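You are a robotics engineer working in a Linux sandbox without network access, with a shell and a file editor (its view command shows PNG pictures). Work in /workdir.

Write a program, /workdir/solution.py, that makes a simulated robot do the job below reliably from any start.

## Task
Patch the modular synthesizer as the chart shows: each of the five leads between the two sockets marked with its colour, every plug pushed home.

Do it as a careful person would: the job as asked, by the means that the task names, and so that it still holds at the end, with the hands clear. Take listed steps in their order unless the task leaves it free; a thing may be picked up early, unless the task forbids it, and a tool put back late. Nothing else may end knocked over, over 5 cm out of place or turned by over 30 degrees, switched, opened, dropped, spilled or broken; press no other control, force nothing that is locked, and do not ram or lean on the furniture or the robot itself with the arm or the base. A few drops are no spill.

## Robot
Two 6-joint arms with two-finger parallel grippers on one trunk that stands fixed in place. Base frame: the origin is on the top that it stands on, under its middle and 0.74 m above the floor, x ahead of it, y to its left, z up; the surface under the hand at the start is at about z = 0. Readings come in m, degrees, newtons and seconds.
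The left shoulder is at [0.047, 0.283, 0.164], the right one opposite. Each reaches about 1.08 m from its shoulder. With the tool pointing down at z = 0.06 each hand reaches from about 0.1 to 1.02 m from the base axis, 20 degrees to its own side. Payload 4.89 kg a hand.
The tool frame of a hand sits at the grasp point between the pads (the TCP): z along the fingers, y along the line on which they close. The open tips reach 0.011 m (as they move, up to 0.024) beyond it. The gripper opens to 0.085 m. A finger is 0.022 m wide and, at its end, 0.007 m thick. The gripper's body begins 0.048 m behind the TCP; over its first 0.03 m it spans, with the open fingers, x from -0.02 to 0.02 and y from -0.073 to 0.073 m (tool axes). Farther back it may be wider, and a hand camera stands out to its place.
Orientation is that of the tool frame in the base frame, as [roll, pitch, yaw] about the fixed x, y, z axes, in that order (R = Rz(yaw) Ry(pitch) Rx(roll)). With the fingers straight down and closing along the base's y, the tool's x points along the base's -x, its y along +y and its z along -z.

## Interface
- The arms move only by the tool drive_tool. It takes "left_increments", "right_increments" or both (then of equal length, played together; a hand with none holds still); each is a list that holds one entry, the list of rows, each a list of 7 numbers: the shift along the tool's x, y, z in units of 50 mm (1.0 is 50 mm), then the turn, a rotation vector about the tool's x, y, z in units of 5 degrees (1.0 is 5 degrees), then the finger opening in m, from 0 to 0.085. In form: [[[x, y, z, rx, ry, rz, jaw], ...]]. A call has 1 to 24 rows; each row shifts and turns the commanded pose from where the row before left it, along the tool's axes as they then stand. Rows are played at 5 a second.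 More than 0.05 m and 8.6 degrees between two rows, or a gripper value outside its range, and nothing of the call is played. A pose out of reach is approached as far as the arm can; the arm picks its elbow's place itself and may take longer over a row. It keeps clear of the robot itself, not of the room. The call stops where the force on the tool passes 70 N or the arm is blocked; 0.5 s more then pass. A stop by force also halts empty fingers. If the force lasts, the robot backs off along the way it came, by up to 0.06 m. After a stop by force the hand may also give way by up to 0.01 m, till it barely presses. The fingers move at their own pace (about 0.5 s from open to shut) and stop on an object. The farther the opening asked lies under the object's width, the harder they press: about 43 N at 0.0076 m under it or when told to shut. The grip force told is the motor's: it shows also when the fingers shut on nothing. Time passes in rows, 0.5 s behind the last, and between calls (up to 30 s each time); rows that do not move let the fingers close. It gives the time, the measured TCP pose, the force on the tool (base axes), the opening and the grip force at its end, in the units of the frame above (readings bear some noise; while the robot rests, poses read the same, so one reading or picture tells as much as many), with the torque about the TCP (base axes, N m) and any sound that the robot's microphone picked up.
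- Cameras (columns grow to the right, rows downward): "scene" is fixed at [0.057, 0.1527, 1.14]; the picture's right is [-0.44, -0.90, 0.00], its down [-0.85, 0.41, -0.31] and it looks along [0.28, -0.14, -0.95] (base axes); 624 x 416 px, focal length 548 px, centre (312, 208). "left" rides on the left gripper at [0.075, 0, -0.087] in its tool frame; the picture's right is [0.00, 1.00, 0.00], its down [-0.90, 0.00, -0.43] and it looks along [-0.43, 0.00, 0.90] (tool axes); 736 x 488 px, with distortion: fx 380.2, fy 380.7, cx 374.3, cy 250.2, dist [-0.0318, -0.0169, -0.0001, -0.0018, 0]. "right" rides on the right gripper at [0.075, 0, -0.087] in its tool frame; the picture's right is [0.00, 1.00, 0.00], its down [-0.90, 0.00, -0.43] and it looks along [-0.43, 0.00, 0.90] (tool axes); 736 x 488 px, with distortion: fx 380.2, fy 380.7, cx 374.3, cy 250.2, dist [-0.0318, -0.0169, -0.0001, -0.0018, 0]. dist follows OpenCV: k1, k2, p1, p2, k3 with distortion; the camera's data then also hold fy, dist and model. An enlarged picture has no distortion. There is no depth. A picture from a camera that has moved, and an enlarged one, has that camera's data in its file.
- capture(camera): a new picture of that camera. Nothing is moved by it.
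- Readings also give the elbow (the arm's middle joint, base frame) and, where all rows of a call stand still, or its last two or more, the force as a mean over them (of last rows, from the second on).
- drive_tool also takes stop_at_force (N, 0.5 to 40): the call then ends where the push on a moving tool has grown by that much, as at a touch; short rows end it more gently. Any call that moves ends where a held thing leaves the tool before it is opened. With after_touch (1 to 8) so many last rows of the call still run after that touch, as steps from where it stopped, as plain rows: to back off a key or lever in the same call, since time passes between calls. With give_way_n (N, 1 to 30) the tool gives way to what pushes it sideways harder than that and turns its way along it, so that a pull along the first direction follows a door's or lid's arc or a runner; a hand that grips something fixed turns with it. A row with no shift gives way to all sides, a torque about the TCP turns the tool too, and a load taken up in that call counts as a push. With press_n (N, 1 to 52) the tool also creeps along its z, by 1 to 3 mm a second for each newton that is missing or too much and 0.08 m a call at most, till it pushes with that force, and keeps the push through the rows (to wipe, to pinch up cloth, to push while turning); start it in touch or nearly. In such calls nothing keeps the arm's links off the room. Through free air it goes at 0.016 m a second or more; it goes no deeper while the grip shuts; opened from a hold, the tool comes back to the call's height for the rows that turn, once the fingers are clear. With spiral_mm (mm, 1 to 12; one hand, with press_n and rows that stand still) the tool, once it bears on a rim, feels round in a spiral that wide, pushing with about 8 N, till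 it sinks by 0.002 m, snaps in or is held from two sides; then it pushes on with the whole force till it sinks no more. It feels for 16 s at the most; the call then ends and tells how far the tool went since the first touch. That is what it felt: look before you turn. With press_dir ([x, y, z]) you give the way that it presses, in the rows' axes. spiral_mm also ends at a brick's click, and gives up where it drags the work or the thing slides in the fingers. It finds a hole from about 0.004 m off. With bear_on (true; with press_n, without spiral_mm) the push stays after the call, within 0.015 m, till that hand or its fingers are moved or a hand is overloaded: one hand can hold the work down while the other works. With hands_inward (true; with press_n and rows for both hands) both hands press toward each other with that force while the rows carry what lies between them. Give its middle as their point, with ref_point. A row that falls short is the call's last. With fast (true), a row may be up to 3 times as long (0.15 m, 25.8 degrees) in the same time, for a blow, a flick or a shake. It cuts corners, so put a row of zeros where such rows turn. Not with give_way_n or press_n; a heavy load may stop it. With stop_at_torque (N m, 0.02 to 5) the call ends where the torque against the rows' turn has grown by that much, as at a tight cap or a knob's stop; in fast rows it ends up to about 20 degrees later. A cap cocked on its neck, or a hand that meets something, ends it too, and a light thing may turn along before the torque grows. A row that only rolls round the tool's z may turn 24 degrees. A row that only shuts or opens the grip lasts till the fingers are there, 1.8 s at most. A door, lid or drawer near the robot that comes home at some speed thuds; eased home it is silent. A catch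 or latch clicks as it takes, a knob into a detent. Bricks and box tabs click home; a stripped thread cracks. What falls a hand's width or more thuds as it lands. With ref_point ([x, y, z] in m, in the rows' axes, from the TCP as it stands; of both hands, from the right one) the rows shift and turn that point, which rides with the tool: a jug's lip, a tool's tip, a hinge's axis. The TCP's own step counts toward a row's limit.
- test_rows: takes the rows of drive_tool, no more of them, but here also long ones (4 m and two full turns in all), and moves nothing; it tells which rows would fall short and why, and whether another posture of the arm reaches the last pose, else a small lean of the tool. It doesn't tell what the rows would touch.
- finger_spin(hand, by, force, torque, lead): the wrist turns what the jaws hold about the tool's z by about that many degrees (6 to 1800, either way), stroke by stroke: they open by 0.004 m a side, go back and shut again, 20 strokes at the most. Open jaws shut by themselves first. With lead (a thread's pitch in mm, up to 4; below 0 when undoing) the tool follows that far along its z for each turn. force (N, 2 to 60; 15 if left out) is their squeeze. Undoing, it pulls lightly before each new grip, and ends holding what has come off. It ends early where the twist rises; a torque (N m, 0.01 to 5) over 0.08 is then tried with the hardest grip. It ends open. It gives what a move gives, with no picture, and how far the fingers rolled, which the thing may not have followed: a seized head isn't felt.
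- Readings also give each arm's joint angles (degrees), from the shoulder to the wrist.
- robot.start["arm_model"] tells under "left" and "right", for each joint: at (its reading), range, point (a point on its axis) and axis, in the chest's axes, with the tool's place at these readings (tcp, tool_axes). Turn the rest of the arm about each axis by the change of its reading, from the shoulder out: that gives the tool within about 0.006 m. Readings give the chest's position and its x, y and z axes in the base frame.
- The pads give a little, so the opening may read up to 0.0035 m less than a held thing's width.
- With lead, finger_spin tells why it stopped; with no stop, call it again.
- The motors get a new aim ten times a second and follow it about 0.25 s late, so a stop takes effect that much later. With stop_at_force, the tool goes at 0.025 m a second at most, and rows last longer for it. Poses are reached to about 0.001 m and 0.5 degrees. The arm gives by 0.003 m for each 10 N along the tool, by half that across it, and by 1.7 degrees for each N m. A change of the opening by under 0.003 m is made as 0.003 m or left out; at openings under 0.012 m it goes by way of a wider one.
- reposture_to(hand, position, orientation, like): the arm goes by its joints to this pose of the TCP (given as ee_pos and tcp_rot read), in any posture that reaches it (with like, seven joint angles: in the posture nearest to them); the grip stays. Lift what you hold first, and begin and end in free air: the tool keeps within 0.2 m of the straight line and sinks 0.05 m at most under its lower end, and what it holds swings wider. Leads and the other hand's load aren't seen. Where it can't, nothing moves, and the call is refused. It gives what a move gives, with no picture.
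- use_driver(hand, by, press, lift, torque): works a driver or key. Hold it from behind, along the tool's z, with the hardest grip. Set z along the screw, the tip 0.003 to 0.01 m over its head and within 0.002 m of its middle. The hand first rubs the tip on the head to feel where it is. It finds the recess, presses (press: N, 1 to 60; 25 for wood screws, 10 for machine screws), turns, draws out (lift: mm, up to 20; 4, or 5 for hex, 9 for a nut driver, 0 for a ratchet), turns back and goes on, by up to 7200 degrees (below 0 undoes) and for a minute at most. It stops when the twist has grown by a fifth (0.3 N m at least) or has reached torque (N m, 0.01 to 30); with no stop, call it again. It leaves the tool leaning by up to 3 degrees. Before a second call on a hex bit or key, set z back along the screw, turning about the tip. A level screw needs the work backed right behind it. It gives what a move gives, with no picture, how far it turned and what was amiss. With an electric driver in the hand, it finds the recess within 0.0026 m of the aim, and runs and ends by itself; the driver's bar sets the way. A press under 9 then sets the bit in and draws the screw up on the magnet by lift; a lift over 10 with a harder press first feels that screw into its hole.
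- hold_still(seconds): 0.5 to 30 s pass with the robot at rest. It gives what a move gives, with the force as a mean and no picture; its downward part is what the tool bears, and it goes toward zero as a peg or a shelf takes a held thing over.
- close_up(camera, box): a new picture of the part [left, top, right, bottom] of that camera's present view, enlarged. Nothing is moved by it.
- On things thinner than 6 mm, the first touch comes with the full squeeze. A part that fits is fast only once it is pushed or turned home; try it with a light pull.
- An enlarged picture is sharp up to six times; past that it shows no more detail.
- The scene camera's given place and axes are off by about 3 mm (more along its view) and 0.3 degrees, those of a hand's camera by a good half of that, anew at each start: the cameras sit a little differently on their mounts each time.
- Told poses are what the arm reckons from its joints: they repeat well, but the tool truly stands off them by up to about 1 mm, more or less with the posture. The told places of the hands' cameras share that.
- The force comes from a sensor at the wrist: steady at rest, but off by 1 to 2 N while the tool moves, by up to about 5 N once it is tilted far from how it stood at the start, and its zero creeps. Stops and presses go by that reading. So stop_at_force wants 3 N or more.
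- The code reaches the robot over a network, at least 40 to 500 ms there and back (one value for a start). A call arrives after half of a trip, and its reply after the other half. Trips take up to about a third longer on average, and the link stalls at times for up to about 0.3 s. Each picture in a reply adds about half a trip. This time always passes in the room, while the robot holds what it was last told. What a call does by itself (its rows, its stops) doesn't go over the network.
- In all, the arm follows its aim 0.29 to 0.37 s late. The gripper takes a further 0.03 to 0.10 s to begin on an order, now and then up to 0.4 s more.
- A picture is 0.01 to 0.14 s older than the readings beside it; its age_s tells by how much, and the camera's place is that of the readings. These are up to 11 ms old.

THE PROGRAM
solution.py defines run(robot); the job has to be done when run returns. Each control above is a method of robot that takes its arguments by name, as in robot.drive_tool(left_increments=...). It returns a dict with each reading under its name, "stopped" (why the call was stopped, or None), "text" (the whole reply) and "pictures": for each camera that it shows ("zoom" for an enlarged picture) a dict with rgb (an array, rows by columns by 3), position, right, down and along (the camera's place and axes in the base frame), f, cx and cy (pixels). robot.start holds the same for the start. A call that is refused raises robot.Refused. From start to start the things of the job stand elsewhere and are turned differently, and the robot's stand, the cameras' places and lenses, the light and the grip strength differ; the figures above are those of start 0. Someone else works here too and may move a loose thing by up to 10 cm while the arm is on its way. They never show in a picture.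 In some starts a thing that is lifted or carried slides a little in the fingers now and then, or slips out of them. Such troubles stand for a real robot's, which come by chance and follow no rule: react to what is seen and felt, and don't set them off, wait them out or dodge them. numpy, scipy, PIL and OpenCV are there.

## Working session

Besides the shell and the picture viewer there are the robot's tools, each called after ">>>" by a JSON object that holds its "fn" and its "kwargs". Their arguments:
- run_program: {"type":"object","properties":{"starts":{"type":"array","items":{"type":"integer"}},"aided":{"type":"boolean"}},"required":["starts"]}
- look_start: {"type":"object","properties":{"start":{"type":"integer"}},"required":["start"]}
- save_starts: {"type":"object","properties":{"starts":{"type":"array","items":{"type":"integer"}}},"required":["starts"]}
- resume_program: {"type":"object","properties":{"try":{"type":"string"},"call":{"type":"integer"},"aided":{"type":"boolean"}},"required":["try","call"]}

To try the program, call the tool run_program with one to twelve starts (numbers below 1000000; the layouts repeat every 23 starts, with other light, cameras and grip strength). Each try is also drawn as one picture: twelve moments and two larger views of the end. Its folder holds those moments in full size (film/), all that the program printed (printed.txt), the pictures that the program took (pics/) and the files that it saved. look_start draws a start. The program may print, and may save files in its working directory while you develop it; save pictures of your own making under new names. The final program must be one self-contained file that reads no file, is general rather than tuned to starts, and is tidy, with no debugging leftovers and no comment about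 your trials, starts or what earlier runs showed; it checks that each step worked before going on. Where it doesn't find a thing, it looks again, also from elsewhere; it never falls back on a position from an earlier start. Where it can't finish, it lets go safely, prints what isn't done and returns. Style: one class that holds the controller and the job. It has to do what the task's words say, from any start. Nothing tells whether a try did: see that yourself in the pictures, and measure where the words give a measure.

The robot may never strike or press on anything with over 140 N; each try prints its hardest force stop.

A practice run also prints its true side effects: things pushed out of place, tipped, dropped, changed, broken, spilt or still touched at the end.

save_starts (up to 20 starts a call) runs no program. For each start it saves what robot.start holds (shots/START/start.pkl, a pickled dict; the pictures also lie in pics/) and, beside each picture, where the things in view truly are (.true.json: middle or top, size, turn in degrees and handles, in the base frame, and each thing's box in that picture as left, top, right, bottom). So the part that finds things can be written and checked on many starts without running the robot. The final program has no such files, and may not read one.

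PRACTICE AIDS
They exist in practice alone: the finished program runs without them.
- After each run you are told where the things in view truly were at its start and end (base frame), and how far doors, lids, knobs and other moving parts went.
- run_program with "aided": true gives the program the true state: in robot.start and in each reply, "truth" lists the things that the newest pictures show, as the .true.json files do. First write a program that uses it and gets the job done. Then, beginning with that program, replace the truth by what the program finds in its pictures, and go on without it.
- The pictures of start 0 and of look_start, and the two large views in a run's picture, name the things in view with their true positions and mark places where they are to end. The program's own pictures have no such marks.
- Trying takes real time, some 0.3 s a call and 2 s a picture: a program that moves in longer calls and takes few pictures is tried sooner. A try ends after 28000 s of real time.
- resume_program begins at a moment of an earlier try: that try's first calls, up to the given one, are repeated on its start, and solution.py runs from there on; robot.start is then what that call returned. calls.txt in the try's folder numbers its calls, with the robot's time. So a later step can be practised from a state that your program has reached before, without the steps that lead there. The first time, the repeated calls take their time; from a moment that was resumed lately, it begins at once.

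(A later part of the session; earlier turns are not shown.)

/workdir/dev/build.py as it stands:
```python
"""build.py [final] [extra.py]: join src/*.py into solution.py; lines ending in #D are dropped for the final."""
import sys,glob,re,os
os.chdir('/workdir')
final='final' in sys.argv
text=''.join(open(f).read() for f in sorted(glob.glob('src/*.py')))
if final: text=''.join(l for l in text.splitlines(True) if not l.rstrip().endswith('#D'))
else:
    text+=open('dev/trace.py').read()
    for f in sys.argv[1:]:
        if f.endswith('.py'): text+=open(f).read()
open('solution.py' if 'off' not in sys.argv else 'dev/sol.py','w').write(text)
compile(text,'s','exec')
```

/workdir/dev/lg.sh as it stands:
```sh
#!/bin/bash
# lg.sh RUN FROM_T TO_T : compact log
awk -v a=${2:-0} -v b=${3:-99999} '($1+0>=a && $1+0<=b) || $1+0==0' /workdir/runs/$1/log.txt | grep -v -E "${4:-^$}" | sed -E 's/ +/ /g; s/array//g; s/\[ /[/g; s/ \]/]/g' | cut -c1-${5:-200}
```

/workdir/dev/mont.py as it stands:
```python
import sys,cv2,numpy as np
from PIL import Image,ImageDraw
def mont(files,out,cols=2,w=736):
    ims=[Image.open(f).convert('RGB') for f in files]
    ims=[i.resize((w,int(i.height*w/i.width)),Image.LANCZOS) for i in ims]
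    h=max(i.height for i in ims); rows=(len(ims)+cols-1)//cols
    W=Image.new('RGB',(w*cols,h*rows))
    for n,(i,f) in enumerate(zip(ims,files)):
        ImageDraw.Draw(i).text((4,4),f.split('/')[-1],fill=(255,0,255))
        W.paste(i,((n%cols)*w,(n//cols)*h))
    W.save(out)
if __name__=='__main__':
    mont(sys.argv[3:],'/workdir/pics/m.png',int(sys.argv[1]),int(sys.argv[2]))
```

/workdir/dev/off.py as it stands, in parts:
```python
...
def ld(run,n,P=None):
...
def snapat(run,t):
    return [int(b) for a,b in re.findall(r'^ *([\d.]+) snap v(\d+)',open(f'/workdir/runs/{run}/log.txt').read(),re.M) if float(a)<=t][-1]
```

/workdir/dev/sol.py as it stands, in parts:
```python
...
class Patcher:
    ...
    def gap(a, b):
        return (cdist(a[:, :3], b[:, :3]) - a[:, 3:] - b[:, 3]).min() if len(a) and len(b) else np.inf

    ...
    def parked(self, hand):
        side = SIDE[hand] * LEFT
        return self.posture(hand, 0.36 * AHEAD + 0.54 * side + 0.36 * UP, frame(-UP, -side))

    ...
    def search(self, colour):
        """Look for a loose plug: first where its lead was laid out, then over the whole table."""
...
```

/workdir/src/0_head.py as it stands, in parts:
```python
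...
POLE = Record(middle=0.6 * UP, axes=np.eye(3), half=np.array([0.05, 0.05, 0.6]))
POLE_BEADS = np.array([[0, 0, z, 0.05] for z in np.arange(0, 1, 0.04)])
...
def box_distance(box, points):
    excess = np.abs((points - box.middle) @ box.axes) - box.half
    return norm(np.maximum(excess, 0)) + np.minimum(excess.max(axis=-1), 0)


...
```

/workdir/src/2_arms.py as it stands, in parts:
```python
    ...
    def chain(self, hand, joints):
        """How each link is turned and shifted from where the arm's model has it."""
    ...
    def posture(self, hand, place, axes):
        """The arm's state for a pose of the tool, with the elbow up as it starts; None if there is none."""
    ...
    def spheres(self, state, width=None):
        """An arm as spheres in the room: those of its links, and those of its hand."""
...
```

View /workdir/pics/m.png

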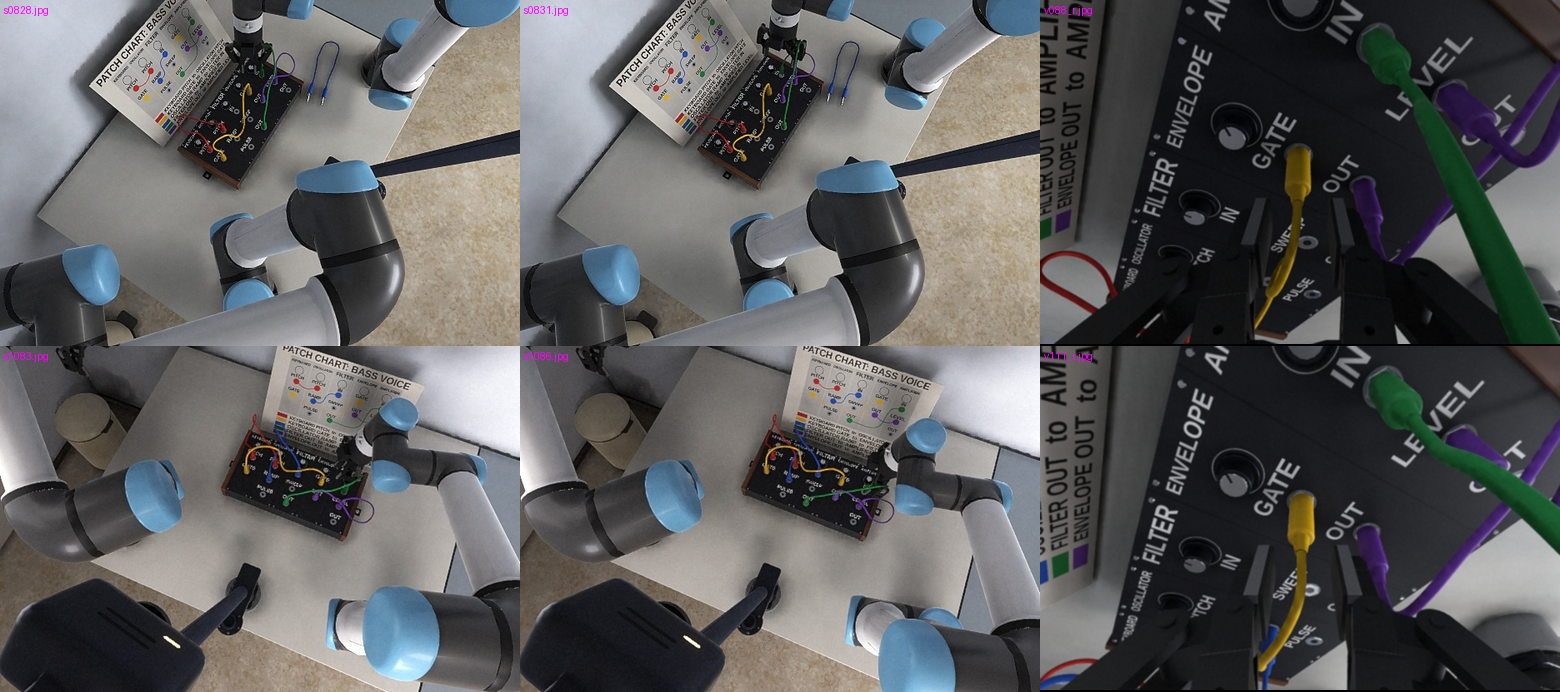

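```bash
cd /workdir && dev/lg.sh 015_start2 1285 1324 'cand' 170; echo; dev/lg.sh 015_start5 1087 1137 'cand' 170; ls runs/015_start2/s1[23]*.jpg runs/015_start5/s1[01]*.jpg | tr '\n' ' '
```

```text
1289.2 at left [358.76 539.98 361.07] err [-1.24 -0.02 1.07] 0.510 F [-0.8 -0.5 0.] w 0.085 j [-46. -27. 108. 81. 90. -46.]
1295.7 at right [425.54 -22.68 266.13] err [0.6 -0.34 0.39] 0.538 F [0.7 1.6 1.1] w 0.085 j [33. 5. 96. 102. 90. -46.]
1295.7 snap v140_r
1297.3 at right [349.54 -9.58 265.73] err [-0.55 -0.43 -0.01] 0.200 F [-0.1 1. -0.1] w 0.085 j [39. 0. 102. 102. 90. -41.]
1297.3 snap v141_r
1297.3 choices []
1297.3 choices []
1297.3 UNPLUG blue 9
1302.9 at right [361.64 -540.38 357.53] err [1.64 -0.38 -2.47] 0.332 F [-0.8 2.2 0.4] w 0.085 j [-46. -27. 108. 82. 90. -2.]
1306.7 at left [335.56 55.38 226.17] err [-1. -0.13 -0.32] 0.433 F [-1.4 0.9 -0.5] w 0.028 j [43. 1. 106. 100. 104. 119.]
1309.6 at left [336.26 55.18 97.97] err [-0.3 -0.33 -0.52] 0.315 F [-1.8 1.1 -0.1] w 0.028 j [43. 9. 118. 121. 103. 119.]
1310.8 jaw left 0.000 0.014 43.200 [-1.8 1.4 0.2]
1315.8 at left [336.96 55.68 226.37] err [0.4 0.17 -0.12] 0.393 F [-1.1 0.9 -1.3] w 0.014 j [43. 1. 106. 100. 103. 119.]
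1317.8 at left [336.56 55.08 386.57] err [-0.4 -0.6 1.04] 0.000 F [-1.3 1.3 -2.] w 0.014 j [43. -1. 85. 76. 103. 119.]
1319.8 STOP stopped in row 7 (left hand): the force on the tool passed its limit at 104 N (the readings are from after the stop); the commanded pose is now the measured o
1319.8 SETBACK a move was stopped: stopped in row 7 (left hand): the force on the tool passed its limit at 104 N (the readings are from after the stop); the commanded pos
1319.8 PUT DOWN left

1095.0 at right [358.47 -541.12 357.65] err [-1.53 -1.12 -2.35] 0.245 F [-0.2 1.4 0.4] w 0.085 j [-47. -27. 109. 81. 90. 88.]
1095.0 order [(1, 'yellow')]
1098.3 at left [362.13 133.82 261.35] err [0.41 1.18 -2.19] 0.412 F [-0.5 0.2 0.4] w 0.085 j [25. -12. 113. 101. 90. 25.]
1098.3 snap v127_l
1098.3 COVER 11 None
1098.3 choices [(0.15, 'right', ([270., -266., 7.]))]
1102.1 at left [360.23 540.72 359.35] err [0.23 0.72 -0.65] 0.332 F [-0.1 -0.5 0.2] w 0.085 j [-46. -27. 108. 81. 90. 44.]
1107.4 at right [323.57 -282.82 197.25] err [0.62 0.08 0.25] 0.224 F [0.9 0. 0.4] w 0.085 j [1. -30. 134. 103. 90. -19.]
1107.4 snap v128_r
1109.0 at right [296.77 -212.02 197.45] err [-0.18 -0.54 0.45] 0.316 F [0.1 0. 0.4] w 0.085 j [16. -27. 132. 105. 90. -4.]
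1109.0 snap v129_r
1109.0 choices [(0.15, 'right', ([271., -267., 7.]))]
1109.0 PICK right yellow [271.12 -266.64 7.] [-0.91 -0.42 0.]
1111.5 at right [289.57 -262.92 209.85] err [0.32 0.71 0.03] 0.416 F [0.7 0.6 -0.4] w 0.085 j [2. -20. 123. 81. 87. -25.]
1113.0 at right [289.47 -264.12 129.65] err [0.22 -0.49 -0.17] 0.222 F [0.7 0.8 -0.2] w 0.085 j [2. -15. 133. 95. 87. -25.]
1113.0 grip 1.160 0.020 [0. 0. 1.] [-0.39 0.03 -0.92]
1114.4 at right [289.97 -263.72 79.35] err [0.72 -0.09 -0.47] 0.340 F [0.7 1. 0.5] w 0.021 j [3. -9. 138. 105. 87. -25.]
1114.4 snap v130_r
1114.4 still (0.95, 19, ([-0.76, 0.42, 0.01]))
1116.1 at right [289.57 -263.02 38.95] err [0.32 0.61 1.13] 0.394 F [1.1 2.1 2.] w 0.021 j [2. -4. 141. 114. 87. -25.]
1117.3 down [-0.28 0.31 1.23] None
1118.4 jaw right 0.000 0.006 30.400 [1.1 5.2 5.5]
1120.3 at right [288.57 -264.22 128.35] err [-0.68 -0.59 -1.47] 0.385 F [1.1 -0.2 -1.3] w 0.006 j [3. -15. 133. 95. 87. -25.]
1120.3 SETBACK no free way was found
1120.3 PUT DOWN right
1132.7 at right [285.37 -304.02 140.95] err [1.34 8.85 1.5] 2.272 F [2.6 36.1 -2.6] w 0.006 j [12. -25. 140. 107. 106. -63.]
1134.6 STOP stopped in row 7 (right hand): the force on the tool passed its limit at 84 N (the readings are from after the stop); the commanded pose is now the measured o
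1134.6 SETBACK a move was stopped: stopped in row 7 (right hand): the force on the tool passed its limit at 84 N (the readings are from after the stop); the commanded pos
1136.7 at right [286.37 -299.72 149.25] err [-1.7 -2.5 -3.9] 1.248 F [0.7 10.6 -2.] w 0.006 j [12. -25. 138. 105. 105. -64.]
1136.7 PUT DOWN right
runs/015_start2/s1221.jpg runs/015_start2/s1238.jpg runs/015_start2/s1244.jpg runs/015_start2/s1262.jpg runs/015_start2/s1274.jpg runs/015_start2/s1278.jpg runs/015_start2/s1319.jpg runs/015_start5/s1001.jpg runs/015_start5/s1086.jpg runs/015_start5/s1120.jpg runs/015_start5/s1134.jpg runs/015_start5/s1139.jpg runs/015_start5/s1142.jpg runs/015_start5/s1145.jpg runs/015_start5/s1182.jpg 
```

```bash
cd /workdir && python3 dev/mont.py 3 520 runs/015_start2/s1278.jpg runs/015_start2/v140_r.jpg runs/015_start2/s1319.jpg runs/015_start5/s1086.jpg runs/015_start5/s1120.jpg runs/015_start5/s1134.jpg
```

```text
(no output)
```

View /workdir/pics/m.png

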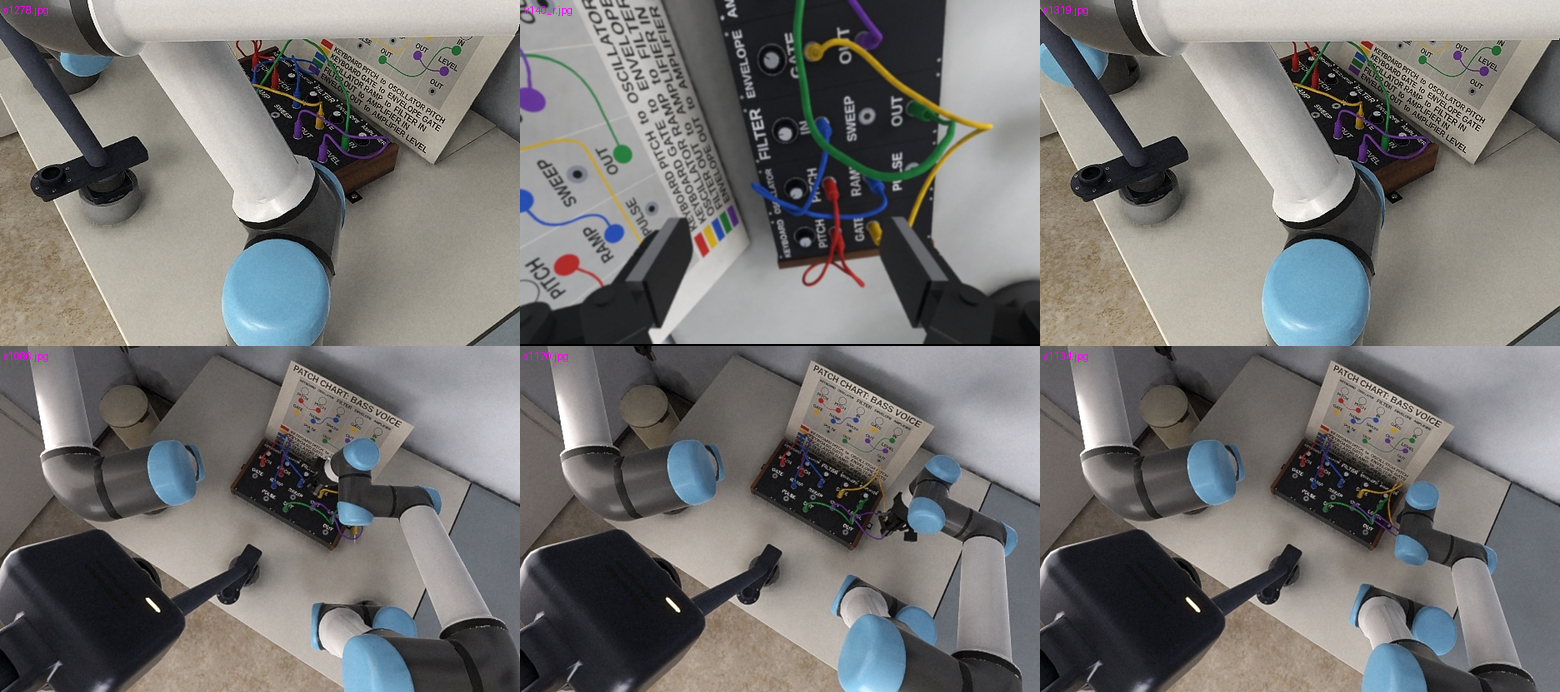

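```bash
cd /workdir && ctx(){ grep -n "SETBACK" runs/$1/log.txt | grep -E "$2" | head -${4:-1} | cut -d: -f1 | while read n; do echo "-- $1"; sed -n "$((n-${3:-4})),${n}p" runs/$1/log.txt | grep -v cand | sed -E 's/ +/ /g; s/array//g; s/\[ /[/g; s/ \]/]/g' | cut -c1-150; done; }; ctx 015_start2 "fell short" 5; for s in 0 2 3 4 5 11; do ctx 015_start$s "no free way" 4 2; done
```

```text
-- 015_start2
 491.0 choices [(0.94, 'right', ([193., 207., 7.]))]
 491.0 PICK right red [192.87 206.5 7.] [-0.34 -0.94 -0.]
 494.2 at right [192.74 207.82 137.53] err [-1.84 -3.4 9.7] 4.457 F [-0.2 -0.4 -0.6] w 0.085 j [65. 19. 108. 146. 86. -9.]
 494.2 grip 0.454 0.030 [0. 0. 1.] [0.12 0.32 -0.94]
 495.8 at right [192.74 207.82 137.43] err [-1.84 -3.4 59.6] 4.457 F [-0.3 -0.3 -0.6] w 0.030 j [65. 19. 108. 146. 86. -9.]
 495.8 SETBACK the right arm fell short of its aim
-- 015_start0
1090.5 standing 2 (0.70, 18, ([-0.02, -0.08, -0.76]))
1090.5 standing 3 (1.0, 26, ([0.16, -0.11, -0.71]))
1090.5 standing 4 (0.80, 16, ([-0.03, -0. , -4.57]))
1096.0 at right [362.13 -539.81 359.74] err [2.13 0.19 -0.26] 0.283 F [-0.3 0. -0.2] w 0.085 j [-46. -27. 108. 81. 90. 89.]
1096.0 SETBACK no free way was found
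-- 015_start2
 729.9 at right [206.14 -150.48 35.73] err [0.04 -0.13 -0.83] 0.331 F [-0.6 0.7 0.7] w 0.030 j [58. 1. 151. 156. 119. 82.]
 731.0 down [0.14 -0.03 0.47] None
 732.3 jaw right 0.000 0.006 41.400 [-0.9 0.5 1.3]
 734.3 at right [205.64 -150.68 128.33] err [-0.46 -0.33 -0.23] 0.331 F [-0.5 0.2 0.3] w 0.006 j [58. -16. 144. 131. 119. 82.]
 734.3 SETBACK no free way was found
-- 015_start2
1234.0 at right [309.94 -134.18 214.93] err [0.34 -0.75 -0.25] 0.223 F [-0.9 1.1 1.] w 0.085 j [34. -21. 132. 124. 99. 33.]
1234.0 snap v129_r
1234.0 standing 2 (0.73, 16, ([-0.06, -0.13, -0.07]))
1238.0 at right [357.74 -540.08 460.53] err [-2.26 -0.08 0.53] 0.173 F [-0.6 1.6 0.4] w 0.085 j [-47. -24. 91. 68. 90. 43.]
1238.0 SETBACK no free way was found
-- 015_start3
 972.0 at left [300.05 303.61 35.26] err [-0.26 -0.15 0.09] 0.310 F [0.9 0. 0.2] w 0.030 j [4. -9. 148. 129. 98. -40.]
 973.3 down [-0.36 -0.05 -0.31] None
 974.5 jaw left 0.000 0.006 33.300 [0.8 0.6 0.8]
 976.6 at left [300.65 303.91 127.36] err [0.34 0.15 0.19] 0.120 F [0.4 0.1 0.] w 0.006 j [4. -22. 139. 107. 98. -39.]
 976.6 SETBACK no free way was found
-- 015_start4
 765.6 at left [434.22 265.99 37.96] err [-0.51 0.44 0.14] 0.328 F [-0.6 -0.5 0.8] w 0.020 j [8. 15. 120. 113. 98. -51.]
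 766.9 down [-0.01 -0.36 -0.06] None
 768.1 jaw left 0.000 0.006 38.100 [-0.3 -0.4 0.7]
 770.2 at left [435.02 265.19 129.76] err [0.29 -0.36 -0.06] 0.322 F [-0.3 0.4 -0.7] w 0.006 j [8. 7. 113. 98. 98. -51.]
 770.2 SETBACK no free way was found
-- 015_start5
1116.1 at right [289.57 -263.02 38.95] err [0.32 0.61 1.13] 0.394 F [1.1 2.1 2.] w 0.021 j [2. -4. 141. 114. 87. -25.]
1117.3 down [-0.28 0.31 1.23] None
1118.4 jaw right 0.000 0.006 30.400 [1.1 5.2 5.5]
1120.3 at right [288.57 -264.22 128.35] err [-0.68 -0.59 -1.47] 0.385 F [1.1 -0.2 -1.3] w 0.006 j [3. -15. 133. 95. 87. -25.]
1120.3 SETBACK no free way was found
-- 015_start5
1143.9 at right [362.87 -303.22 138.35] err [-4.73 9.34 -1.1] 1.449 F [-17.3 37.4 -2.] w 0.003 j [11. -14. 136. 119. 109. -87.]
1145.5 STOP stopped in row 5 (right hand): the force on the tool passed its limit at 85 N (the readings are from after the stop); the commanded pose i
1145.5 SETBACK a move was stopped: stopped in row 5 (right hand): the force on the tool passed its limit at 85 N (the readings are from after the stop
1145.5 order [(1, 'yellow')]
1145.5 SETBACK no free way was found
-- 015_start11
 779.1 SEARCH [412.51 315.96 0.] [(([398.17, 401.07, 7.]), ([-0.13, 0.99, -0.])), (([536.86, 227.66, 61.85]), ([-0.25, 0.88, 0.39]))]
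 779.1 choices [(0.69, 'left', ([537., 228., 62.])), (2.06, 'right', ([537., 228., 62.]))]
 779.1 SETBACK no free way was found
-- 015_start11
 789.5 at left [461.18 35.03 263.41] err [-1.21 -0.33 -0.48] 0.447 F [-0.2 0.8 0.7] w 0.085 j [30. 8. 94. 101. 90. 30.]
 789.5 snap v082_l
 789.5 COVER 7 None
 789.5 choices [(0.69, 'left', ([537., 228., 62.])), (2.06, 'right', ([537., 228., 62.]))]
 789.5 SETBACK no free way was found
```

```bash
cd /workdir && python3 dev/build.py off && cd dev && cat > /tmp/t1.py <<'E'
from off import *
run='015_start2'
P,v=ld(run,snapat(run,491))
j=np.radians([65,19,108,146,86,-9]); T,s=P.chain('right',j)[-1]; arm=P.arms['right']
st=P.posture('right',T@arm.tcp+s,T@arm.tool); print(st.place,np.degrees(st.joints))
links,palm=P.spheres(st,.085)
print('pole',[round(P.gap(l,POLE_BEADS),3) for l in links+[palm]])
print('polebox',[round((box_distance(POLE,l[:,:3])-l[:,3]).min(),3) for l in links+[palm]])
ol,op=P.spheres(P.parked('left'))
for k,l in enumerate(links+[palm]): print(k,[round(P.gap(l,o),3) for o in ol+[op]],[round(P.gap(l,o),3) for o in links+[palm]])
for l in links: print(l[[0,-1]].round(3).tolist())
for run,t in (('015_start2',734),('015_start3',976),('015_start4',770),('015_start5',1120)):
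    txt=open(f'/workdir/runs/{run}/log.txt').read().splitlines()
    for l in txt:
        try: tt=float(l.split()[0])
        except: continue
        if t-30<tt<t and re.search('PICK|grip |choices',l): print(run,re.sub(' +',' ',l)[:150])
E
PYTHONPATH=. python3 /tmp/t1.py; cd ..; grep -E "snap|cand blue" runs/015_start11/log.txt | awk '$1>770 && $1<780' | sed -E 's/ +/ /g' | cut -c1-170
```

```text
 774.3 snap v079_l
 777.1 snap v080_l
 779.1 snap v081_l
 779.1 cand blue [403.52 357.29 10.26] [-0.14 0.99 -0. ] 1.400 0.600 1.000 26 [0.29 0.21]
 779.1 cand blue [337.03 112.09 77.68] [-0.08 0.84 -0.54] 1.012 0.653 0.480 11 [0.02 1.35]
 779.1 cand blue [337.27 107.11 74.67] [-0.08 0.86 -0.5 ] 0.888 0.676 0.583 13 [0.13 1.32]
 779.1 cand blue [547.96 188.46 44.49] [-0.24 0.9 0.36] 1.040 0.901 0.852 19 [-0.61 -0.35]
 779.1 cand blue [337.01 111.51 79.28] [-0.11 0.91 -0.4 ] 0.994 0.719 0.478 10 [0.04 1.26]
 779.1 cand blue [547.98 188.74 44.59] [-0.25 0.88 0.39] 1.063 0.893 0.852 20 [-0.61 -0.41]Traceback (most recent call last):
  File "/tmp/t1.py", line 1, in <module>
    from off import *
  File "/workdir/dev/off.py", line 1, in <module>
    import pickle,json,numpy as np,cv2,time
ModuleNotFoundError: No module named 'cv2'
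```

```bash
cd /workdir && echo $PYTHONPATH; cat > dev/py <<'E'
#!/bin/bash
PYTHONPATH=/workdir/dev:$PYTHONPATH exec python3 "$@"
E
chmod +x dev/py; dev/py /tmp/t1.py; cat dev/ed.py; python3 dev/mont.py 2 640 runs/015_start11/v080_l.jpg runs/015_start11/v081_l.jpg
```

```text
[0.19 0.21 0.13] [ 65.  19. 108. 146.  86.  -9.]
pole [np.float64(0.296), np.float64(0.126), np.float64(0.119), np.float64(0.038), np.float64(0.028), np.float64(0.114)]
polebox [np.float64(0.292), np.float64(0.126), np.float64(0.109), np.float64(0.029), np.float64(0.023), np.float64(0.094)]
0 [np.float64(0.684), np.float64(0.554), np.float64(0.556), np.float64(0.88), np.float64(0.868), np.float64(0.868)] [np.float64(-0.156), np.float64(-0.09), np.float64(0.26), np.float64(0.347), np.float64(0.351), np.float64(0.436)]
1 [np.float64(0.608), np.float64(0.303), np.float64(0.293), np.float64(0.655), np.float64(0.641), np.float64(0.712)] [np.float64(-0.09), np.float64(-0.132), np.float64(-0.115), np.float64(0.263), np.float64(0.251), np.float64(0.333)]
2 [np.float64(0.36), np.float64(0.194), np.float64(0.234), np.float64(0.45), np.float64(0.44), np.float64(0.426)] [np.float64(0.26), np.float64(-0.115), np.float64(-0.128), np.float64(-0.083), np.float64(0.028), np.float64(0.066)]
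3 [np.float64(0.28), np.float64(0.101), np.float64(0.155), np.float64(0.427), np.float64(0.415), np.float64(0.417)] [np.float64(0.347), np.float64(0.263), np.float64(-0.083), np.float64(-0.1), np.float64(-0.085), np.float64(0.005)]
4 [np.float64(0.228), np.float64(0.033), np.float64(0.117), np.float64(0.33), np.float64(0.319), np.float64(0.318)] [np.float64(0.351), np.float64(0.251), np.float64(0.028), np.float64(-0.085), np.float64(-0.1), np.float64(-0.083)]
5 [np.float64(0.123), np.float64(0.014), np.float64(0.107), np.float64(0.33), np.float64(0.318), np.float64(0.315)] [np.float64(0.436), np.float64(0.333), np.float64(0.066), np.float64(0.005), np.float64(-0.083), np.float64(-0.092)]
[[0.06, -0.42, 0.034, 0.078], [0.06, -0.42, 0.184, 0.078]]
[[0.015, -0.399, 0.164, 0.066], [-0.006, -0.236, 0.566, 0.06]]
[[0.094, -0.283, 0.566, 0.064], [0.245, -0.008, 0.33, 0.05]]
[[0.263, -0.016, 0.33, 0.05], [0.129, 0.046, 0.33, 0.05]]
[[0.123, 0.033, 0.325, 0.05], [0.169, 0.132, 0.362, 0.05]]
015_start2  714.9 choices [(2.03, 'left', array([ 212., -152., 3.])), (0.06, 'right', array([ 212., -152., 3.]))]
015_start2  722.0 choices [(0.04, 'right', array([ 210., -152., 2.]))]
015_start2  722.0 PICK right yellow [ 210.34 -152.32 2.19] [-0.6 0.28 -0.75]
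015_start2  726.5 grip 0.501 0.030 [0. 0. 1.] [ 0.44 -0.2 -0.87]
015_start3  960.5 choices [(-0.72, 'left', array([291., 314., 7.])), (1.4, 'right', array([291., 314., 7.]))]
015_start3  966.0 choices [(-0.75, 'left', array([290., 314., 4.]))]
015_start3  966.0 PICK left blue [290.14 313.53 4.41] [-0.72 0.69 -0.12]
015_start3  968.6 grip 0.416 0.030 [0. 0. 1.] [-0.16 0.15 -0.98]
015_start4  751.8 choices [(0.32, 'left', array([421., 279., 7.])), (2.0, 'right', array([421., 279., 7.]))]
015_start4  757.2 choices [(0.33, 'left', array([421., 278., 7.]))]
015_start4  757.2 PICK left blue [421.36 278.17 7. ] [-0.52 0.85 -0. ]
015_start4  762.1 grip 1.160 0.020 [0. 0. 1.] [-0.34 0.19 -0.92]
015_start5 1098.3 choices [(0.15, 'right', array([ 270., -266., 7.]))]
015_start5 1109.0 choices [(0.15, 'right', array([ 271., -267., 7.]))]
015_start5 1109.0 PICK right yellow [ 271.12 -266.64 7. ] [-0.91 -0.42 0. ]
015_start5 1113.0 grip 1.160 0.020 [0. 0. 1.] [-0.39 0.03 -0.92]
import re,glob
def sub(f,a,b):
    f=glob.glob('/workdir/src/%s*'%f)[0]; s=open(f).read(); assert s.count(a)==1,(f,s.count(a),a); open(f,'w').write(s.replace(a,b))
def method(name,text):
    """replace (or with empty text delete) a method wherever it is"""
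    for f in sorted(glob.glob('/workdir/src/*.py')):
        s=open(f).read()
        m=re.search(r'(    @staticmethod\n)?    def %s\(.*?\n\n(?=    def |    @|    # ---|\Z)'%name,s,re.S)
        if m:
            open(f,'w').write(s[:m.start()]+(text.strip('\n')+'\n\n' if text else '')+s[m.end():]); return
    raise KeyError(name)
```

View /workdir/pics/m.png

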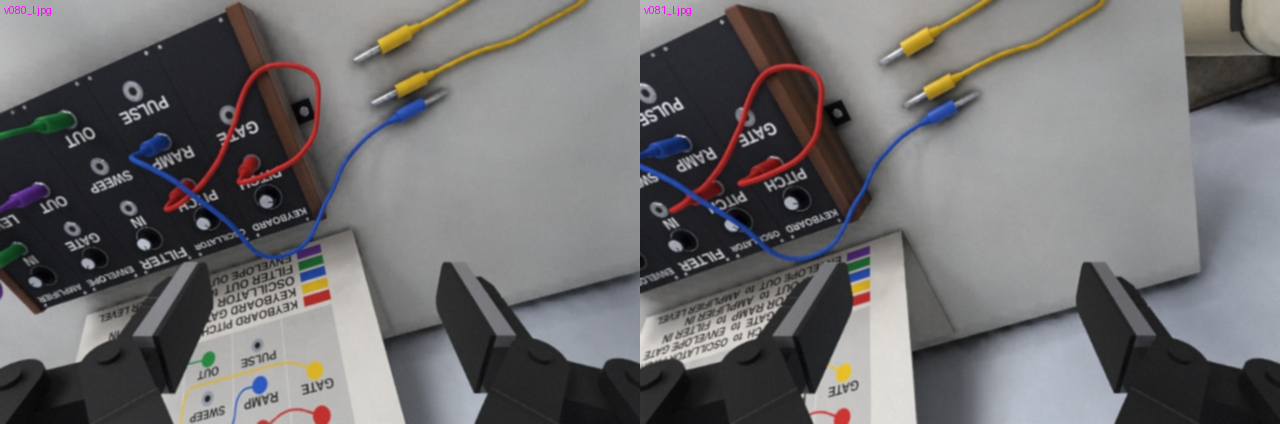

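```bash
cd /workdir && dev/lg.sh 015_start5 360 384 ' at |cand [^g]' 150; dev/lg.sh 015_start8 385 402 ' at |cand [^g]' 150; dev/lg.sh 015_start5 750 801 ' at |cand [^y]' 150;  dev/lg.sh 015_start5 955 1003 ' at |cand [^b]' 150
```

```text
 360.2 snap v041_r
 360.2 COVER 5 None
 363.8 snap v042_r
 365.8 snap v043_r
 365.8 cand green [445.32 -353.79 6.99] [0.16 -0.97 -0.18] 1.400 0.600 1.000 26 [0.25 0.1]
 365.8 cand green [335.41 -156.84 72.74] [0.24 -0.88 -0.41] 0.930 0.713 0.481 12 [0.16 -0.49]
 365.8 cand green [335.35 -156.05 56.32] [-0.14 0.61 -0.78] 0.624 0.224 0.500 5 [0.73 0.27]
 365.8 cand green [444.09 -346.53 5.88] [-0.17 0.96 -0.22] 0.806 1.081 0.519 13 [0.43 -1.05]
 365.8 cand green [339.01 -170.21 79.38] [0.23 -0.77 -0.59] 0.733 0.413 0.450 8 [-0.2 -0.13]
 365.8 cand green [338.72 -167.87 81.65] [0.38 -0.92 0.02] 1.009 0.691 0.444 11 [0.17 1.35]
 365.8 SEARCH [478.32 -330.46 0.] [(([452.13, -397.28, 7.]), ([0.16, -0.99, -0.]))]
 365.8 choices [(1.42, 'left', ([452., -397., 7.])), (-1.19, 'right', ([452., -397., 7.]))]
 368.8 snap v044_r
 370.4 snap v045_r
 370.4 cand green [444.45 -354.31 10.34] [0.1 -0.99 0.12] 1.400 0.600 1.000 26 [0.13 0.26]
 370.4 choices [(-1.0, 'right', ([449., -398., 15.]))]
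 370.4 PICK right green [448.9 -397.78 15.49] [0.1 -0.99 0.12]
 373.6 grip 0.035 0.030 [0. 0. 1.] [0.01 -0.12 -0.99]
 375.3 snap v046_r
 375.3 still (0.77, 20, ([2.45, 0.18, -0.06]))
 378.0 down [-0.34 -0.84 -0.15] None
 379.3 jaw right 0.000 0.000 25.900 [0.2 0.4 5.2]
 380.8 jaw right 0.030 0.030 0.100 [-0.1 0.2 0.5]
 382.7 SETBACK the fingers did not close on the green pin
 385.2 snap v044_r
 387.0 snap v045_r
 387.0 cand green [528.54 -340.14 9.21] [0.56 -0.83 -0.09] 1.400 0.600 1.000 26 [0.05 0.35]
 387.0 cand green [382.97 -158.68 83.36] [-0.6 0.8 0.06] 0.794 0.446 0.733 10 [0.44 0.07]
 387.0 cand green [385.03 -161.14 80.] [0.53 -0.64 -0.55] 0.751 0.454 0.562 8 [0.3 -0.14]
 387.0 cand green [385.23 -161.38 78.65] [0.53 -0.63 -0.56] 0.829 0.529 0.500 7 [0.12 -0.07]
 387.0 cand green [382.68 -157.51 83.57] [-0.58 0.81 0.04] 0.775 0.392 0.643 8 [0.52 0.06]
 387.0 cand green [382.69 -157.09 83.51] [-0.57 0.82 0.05] 0.775 0.392 0.692 8 [0.56 0.09]
 387.0 cand green [481.35 -170.27 122.78] [0.99 0.04 -0.14] 0.423 0.123 0.500 5 [0.01 0.]
 387.0 cand green [460.62 -145.92 105.51] [-0.84 0.52 -0.12] 0.344 0.207 0.308 3 [-0.13 -0.09]
 387.0 choices [(-1.13, 'right', ([553., -376., 7.]))]
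 387.0 PICK right green [552.96 -375.93 7.] [0.56 -0.83 -0.]
 390.4 grip 0.227 0.030 [0. 0. 1.] [-0.1 0.14 -0.98]
 392.2 snap v046_r
 392.2 still (0.85, 22, ([0.12, 0.79, -0.1]))
 395.1 down [-0.42 0.1 -0.63] None
 396.8 jaw right 0.000 0.000 32.500 [-0.2 0.4 8.7]
 398.8 jaw right 0.030 0.030 0.000 [0. 0.4 0.2]
 400.8 SETBACK the fingers did not close on the green pin
 756.3 snap v084_r
 758.3 snap v085_r
 758.3 cand yellow [312.09 -247.19 3.49] [-0.89 -0.45 0.12] 1.077 0.483 0.556 14 [0.26 0.44]
 758.3 cand yellow [337.85 -86.4 70.83] [-0.51 -0.84 -0.18] 0.909 0.394 0.364 7 [0.1 0.86]
 758.3 cand yellow [323.91 -239.75 -6.14] [0.46 0.02 0.89] 0.865 0.676 0.696 15 [-1.12 0.68]
 758.3 cand yellow [402.7 -132.75 66.67] [0.48 -0.79 0.38] 0.186 0.656 0.444 7 [-1.2 -0.12]
 758.3 cand yellow [333.85 -92.76 69.98] [-0.46 -0.77 -0.44] 0.641 0.441 0.368 6 [0.2 0.05]
 758.3 cand yellow [420.39 -141.35 60.76] [0.72 0.01 -0.7] 0.645 0.170 0.500 11 [-0.87 -0.07]
 758.3 cand yellow [428.33 -137.24 52.19] [0.55 0.3 -0.78] 0.551 0.126 0.450 8 [-0.44 -0.18]
 758.3 SEARCH [298.62 -305.1 0.] []
 768.2 snap v086_l
 770.1 snap v087_l
 770.1 cand yellow [337.14 -90.01 73.74] [-0.06 0.6 -0.8] 0.862 0.862 0.913 20 [0.29 0.33]
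 770.1 cand yellow [484.81 134.72 55.53] [-0.12 0.94 0.31] 0.966 0.707 0.923 11 [-0.72 -0.05]
 770.1 cand yellow [337.22 -90.86 74.26] [-0.03 0.16 -0.99] 0.896 0.896 1.000 18 [0.31 0.93]
 770.1 cand yellow [338.7 -98.26 86.5] [0.15 -0.95 0.28] 0.728 0.382 0.562 8 [0.39 0.05]
 770.1 cand yellow [519.5 134.35 156.52] [-0.52 0.57 0.63] 0.475 0.498 1.000 0 [1.66 -0.01]
 770.1 SEARCH [316.5 285.36 0.] [(([479.53, 176.18, 69.3]), ([-0.12, 0.94, 0.31]))]
 770.1 choices []
 773.3 snap v088_l
 774.9 snap v089_l
 774.9 SETBACK the yellow plug is no longer where it was seen
 780.0 order [(-2, 'yellow'), (0.1, 'blue')]
 783.7 snap v090_l
 783.7 COVER 11 None
 792.1 snap v091_r
 794.2 snap v092_r
 794.2 cand yellow [311.54 -247.64 5.09] [-0.9 -0.43 0.07] 1.400 0.600 1.000 26 [0.22 0.35]
 794.2 cand yellow [338.49 -83.05 73.7] [0.3 0.8 0.52] 0.650 0.717 0.259 6 [0.35 -0.11]
 794.2 SEARCH [298.62 -305.1 0.] [(([271.39, -266.59, 7.]), ([-0.91, -0.42, 0.]))]
 794.2 choices [(1.96, 'left', ([271., -267., 7.])), (0.15, 'right', ([271., -267., 7.]))]
 798.5 snap v093_r
 800.2 snap v094_r
 800.2 SETBACK the yellow plug is no longer where it was seen
 955.0 snap v111_l
 955.0 cand blue [486.18 245.45 7.36] [0.45 0.89 0.05] 1.400 0.600 1.000 26 [0.18 -0.05]
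 955.0 cand blue [287.06 57.94 71.92] [0.34 0.77 -0.54] 0.735 0.817 0.407 10 [0.24 0.73]
 955.0 cand blue [287.3 58.23 64.52] [0.27 0.96 -0.12] 1.004 0.501 0.435 9 [0.38 0.12]
 955.0 cand blue [284.3 51.36 71.24] [-0.37 -0.93 -0.08] 1.025 0.983 0.556 14 [0.56 0.22]
 955.0 cand blue [285.55 53.96 69.12] [0.33 0.78 -0.53] 0.767 0.842 0.556 14 [0.19 0.93]
 955.0 cand blue [288.66 63.79 81.6] [0.24 0.94 -0.23] 1.003 0.651 0.444 10 [-0.08 0.99]
 955.0 SEARCH [428.28 227.37 0.] [(([506.82, 284.36, 7.]), ([0.47, 0.88, 0.]))]
 955.0 choices [(-0.66, 'left', ([507., 284., 7.])), (0.85, 'right', ([507., 284., 7.]))]
 959.7 snap v112_l
 961.4 snap v113_l
 961.4 cand blue [485.71 245.76 7.95] [0.5 0.85 -0.13] 1.400 0.600 1.000 26 [0.15 0.11]
 961.4 choices [(-0.62, 'left', ([508., 284., 7.]))]
 961.4 PICK left blue [508.15 283.79 7.] [0.51 0.86 -0.]
 965.2 grip 0.227 0.030 [0. 0. 1.] [-0.09 -0.15 -0.98]
 966.9 snap v114_l
 966.9 still (0.81, 21, ([-0.34, -1.92, -0.13]))
 969.8 down [-0.08 -0.33 0.4] None
 970.9 jaw left 0.000 0.000 26.000 [-1.1 -0.2 9.8]
 972.6 jaw left 0.030 0.030 0.100 [-0.5 -0.6 0.4]
 974.5 SETBACK the fingers did not close on the blue pin
 979.1 order [(1, 'yellow'), (-2, 'blue')]
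 983.0 snap v115_r
 983.0 COVER 7 None
 983.0 choices [(-0.62, 'left', ([508., 284., 7.])), (1.05, 'right', ([508., 284., 7.]))]
 992.8 snap v116_l
 994.4 snap v117_l
 994.4 cand blue [481.32 247.74 8.77] [0.4 0.89 -0.21] 1.400 0.600 1.000 26 [0.12 0.24]
 994.4 choices [(-0.86, 'left', ([501., 287., 7.]))]
 994.4 PICK left blue [500.64 287.17 7.] [0.45 0.89 -0.]
 998.8 grip 0.000 0.030 [0. 0. 1.] [-0. -0. -1.]
1000.2 snap v118_l
1000.2 still (0.88, 23, ([-1.51, -2.69, 0.18]))
1001.9 SETBACK the blue plug is no longer where it was seen
```

```bash
cd /workdir && python3 dev/mont.py 3 520 runs/015_start5/v044_r.jpg runs/015_start5/v046_r.jpg runs/015_start8/v046_r.jpg runs/015_start5/v112_l.jpg runs/015_start5/v114_l.jpg runs/015_start5/v118_l.jpg runs/015_start5/v084_r.jpg runs/015_start5/v093_r.jpg runs/015_start5/v094_r.jpg
```

```text
(no output)
```

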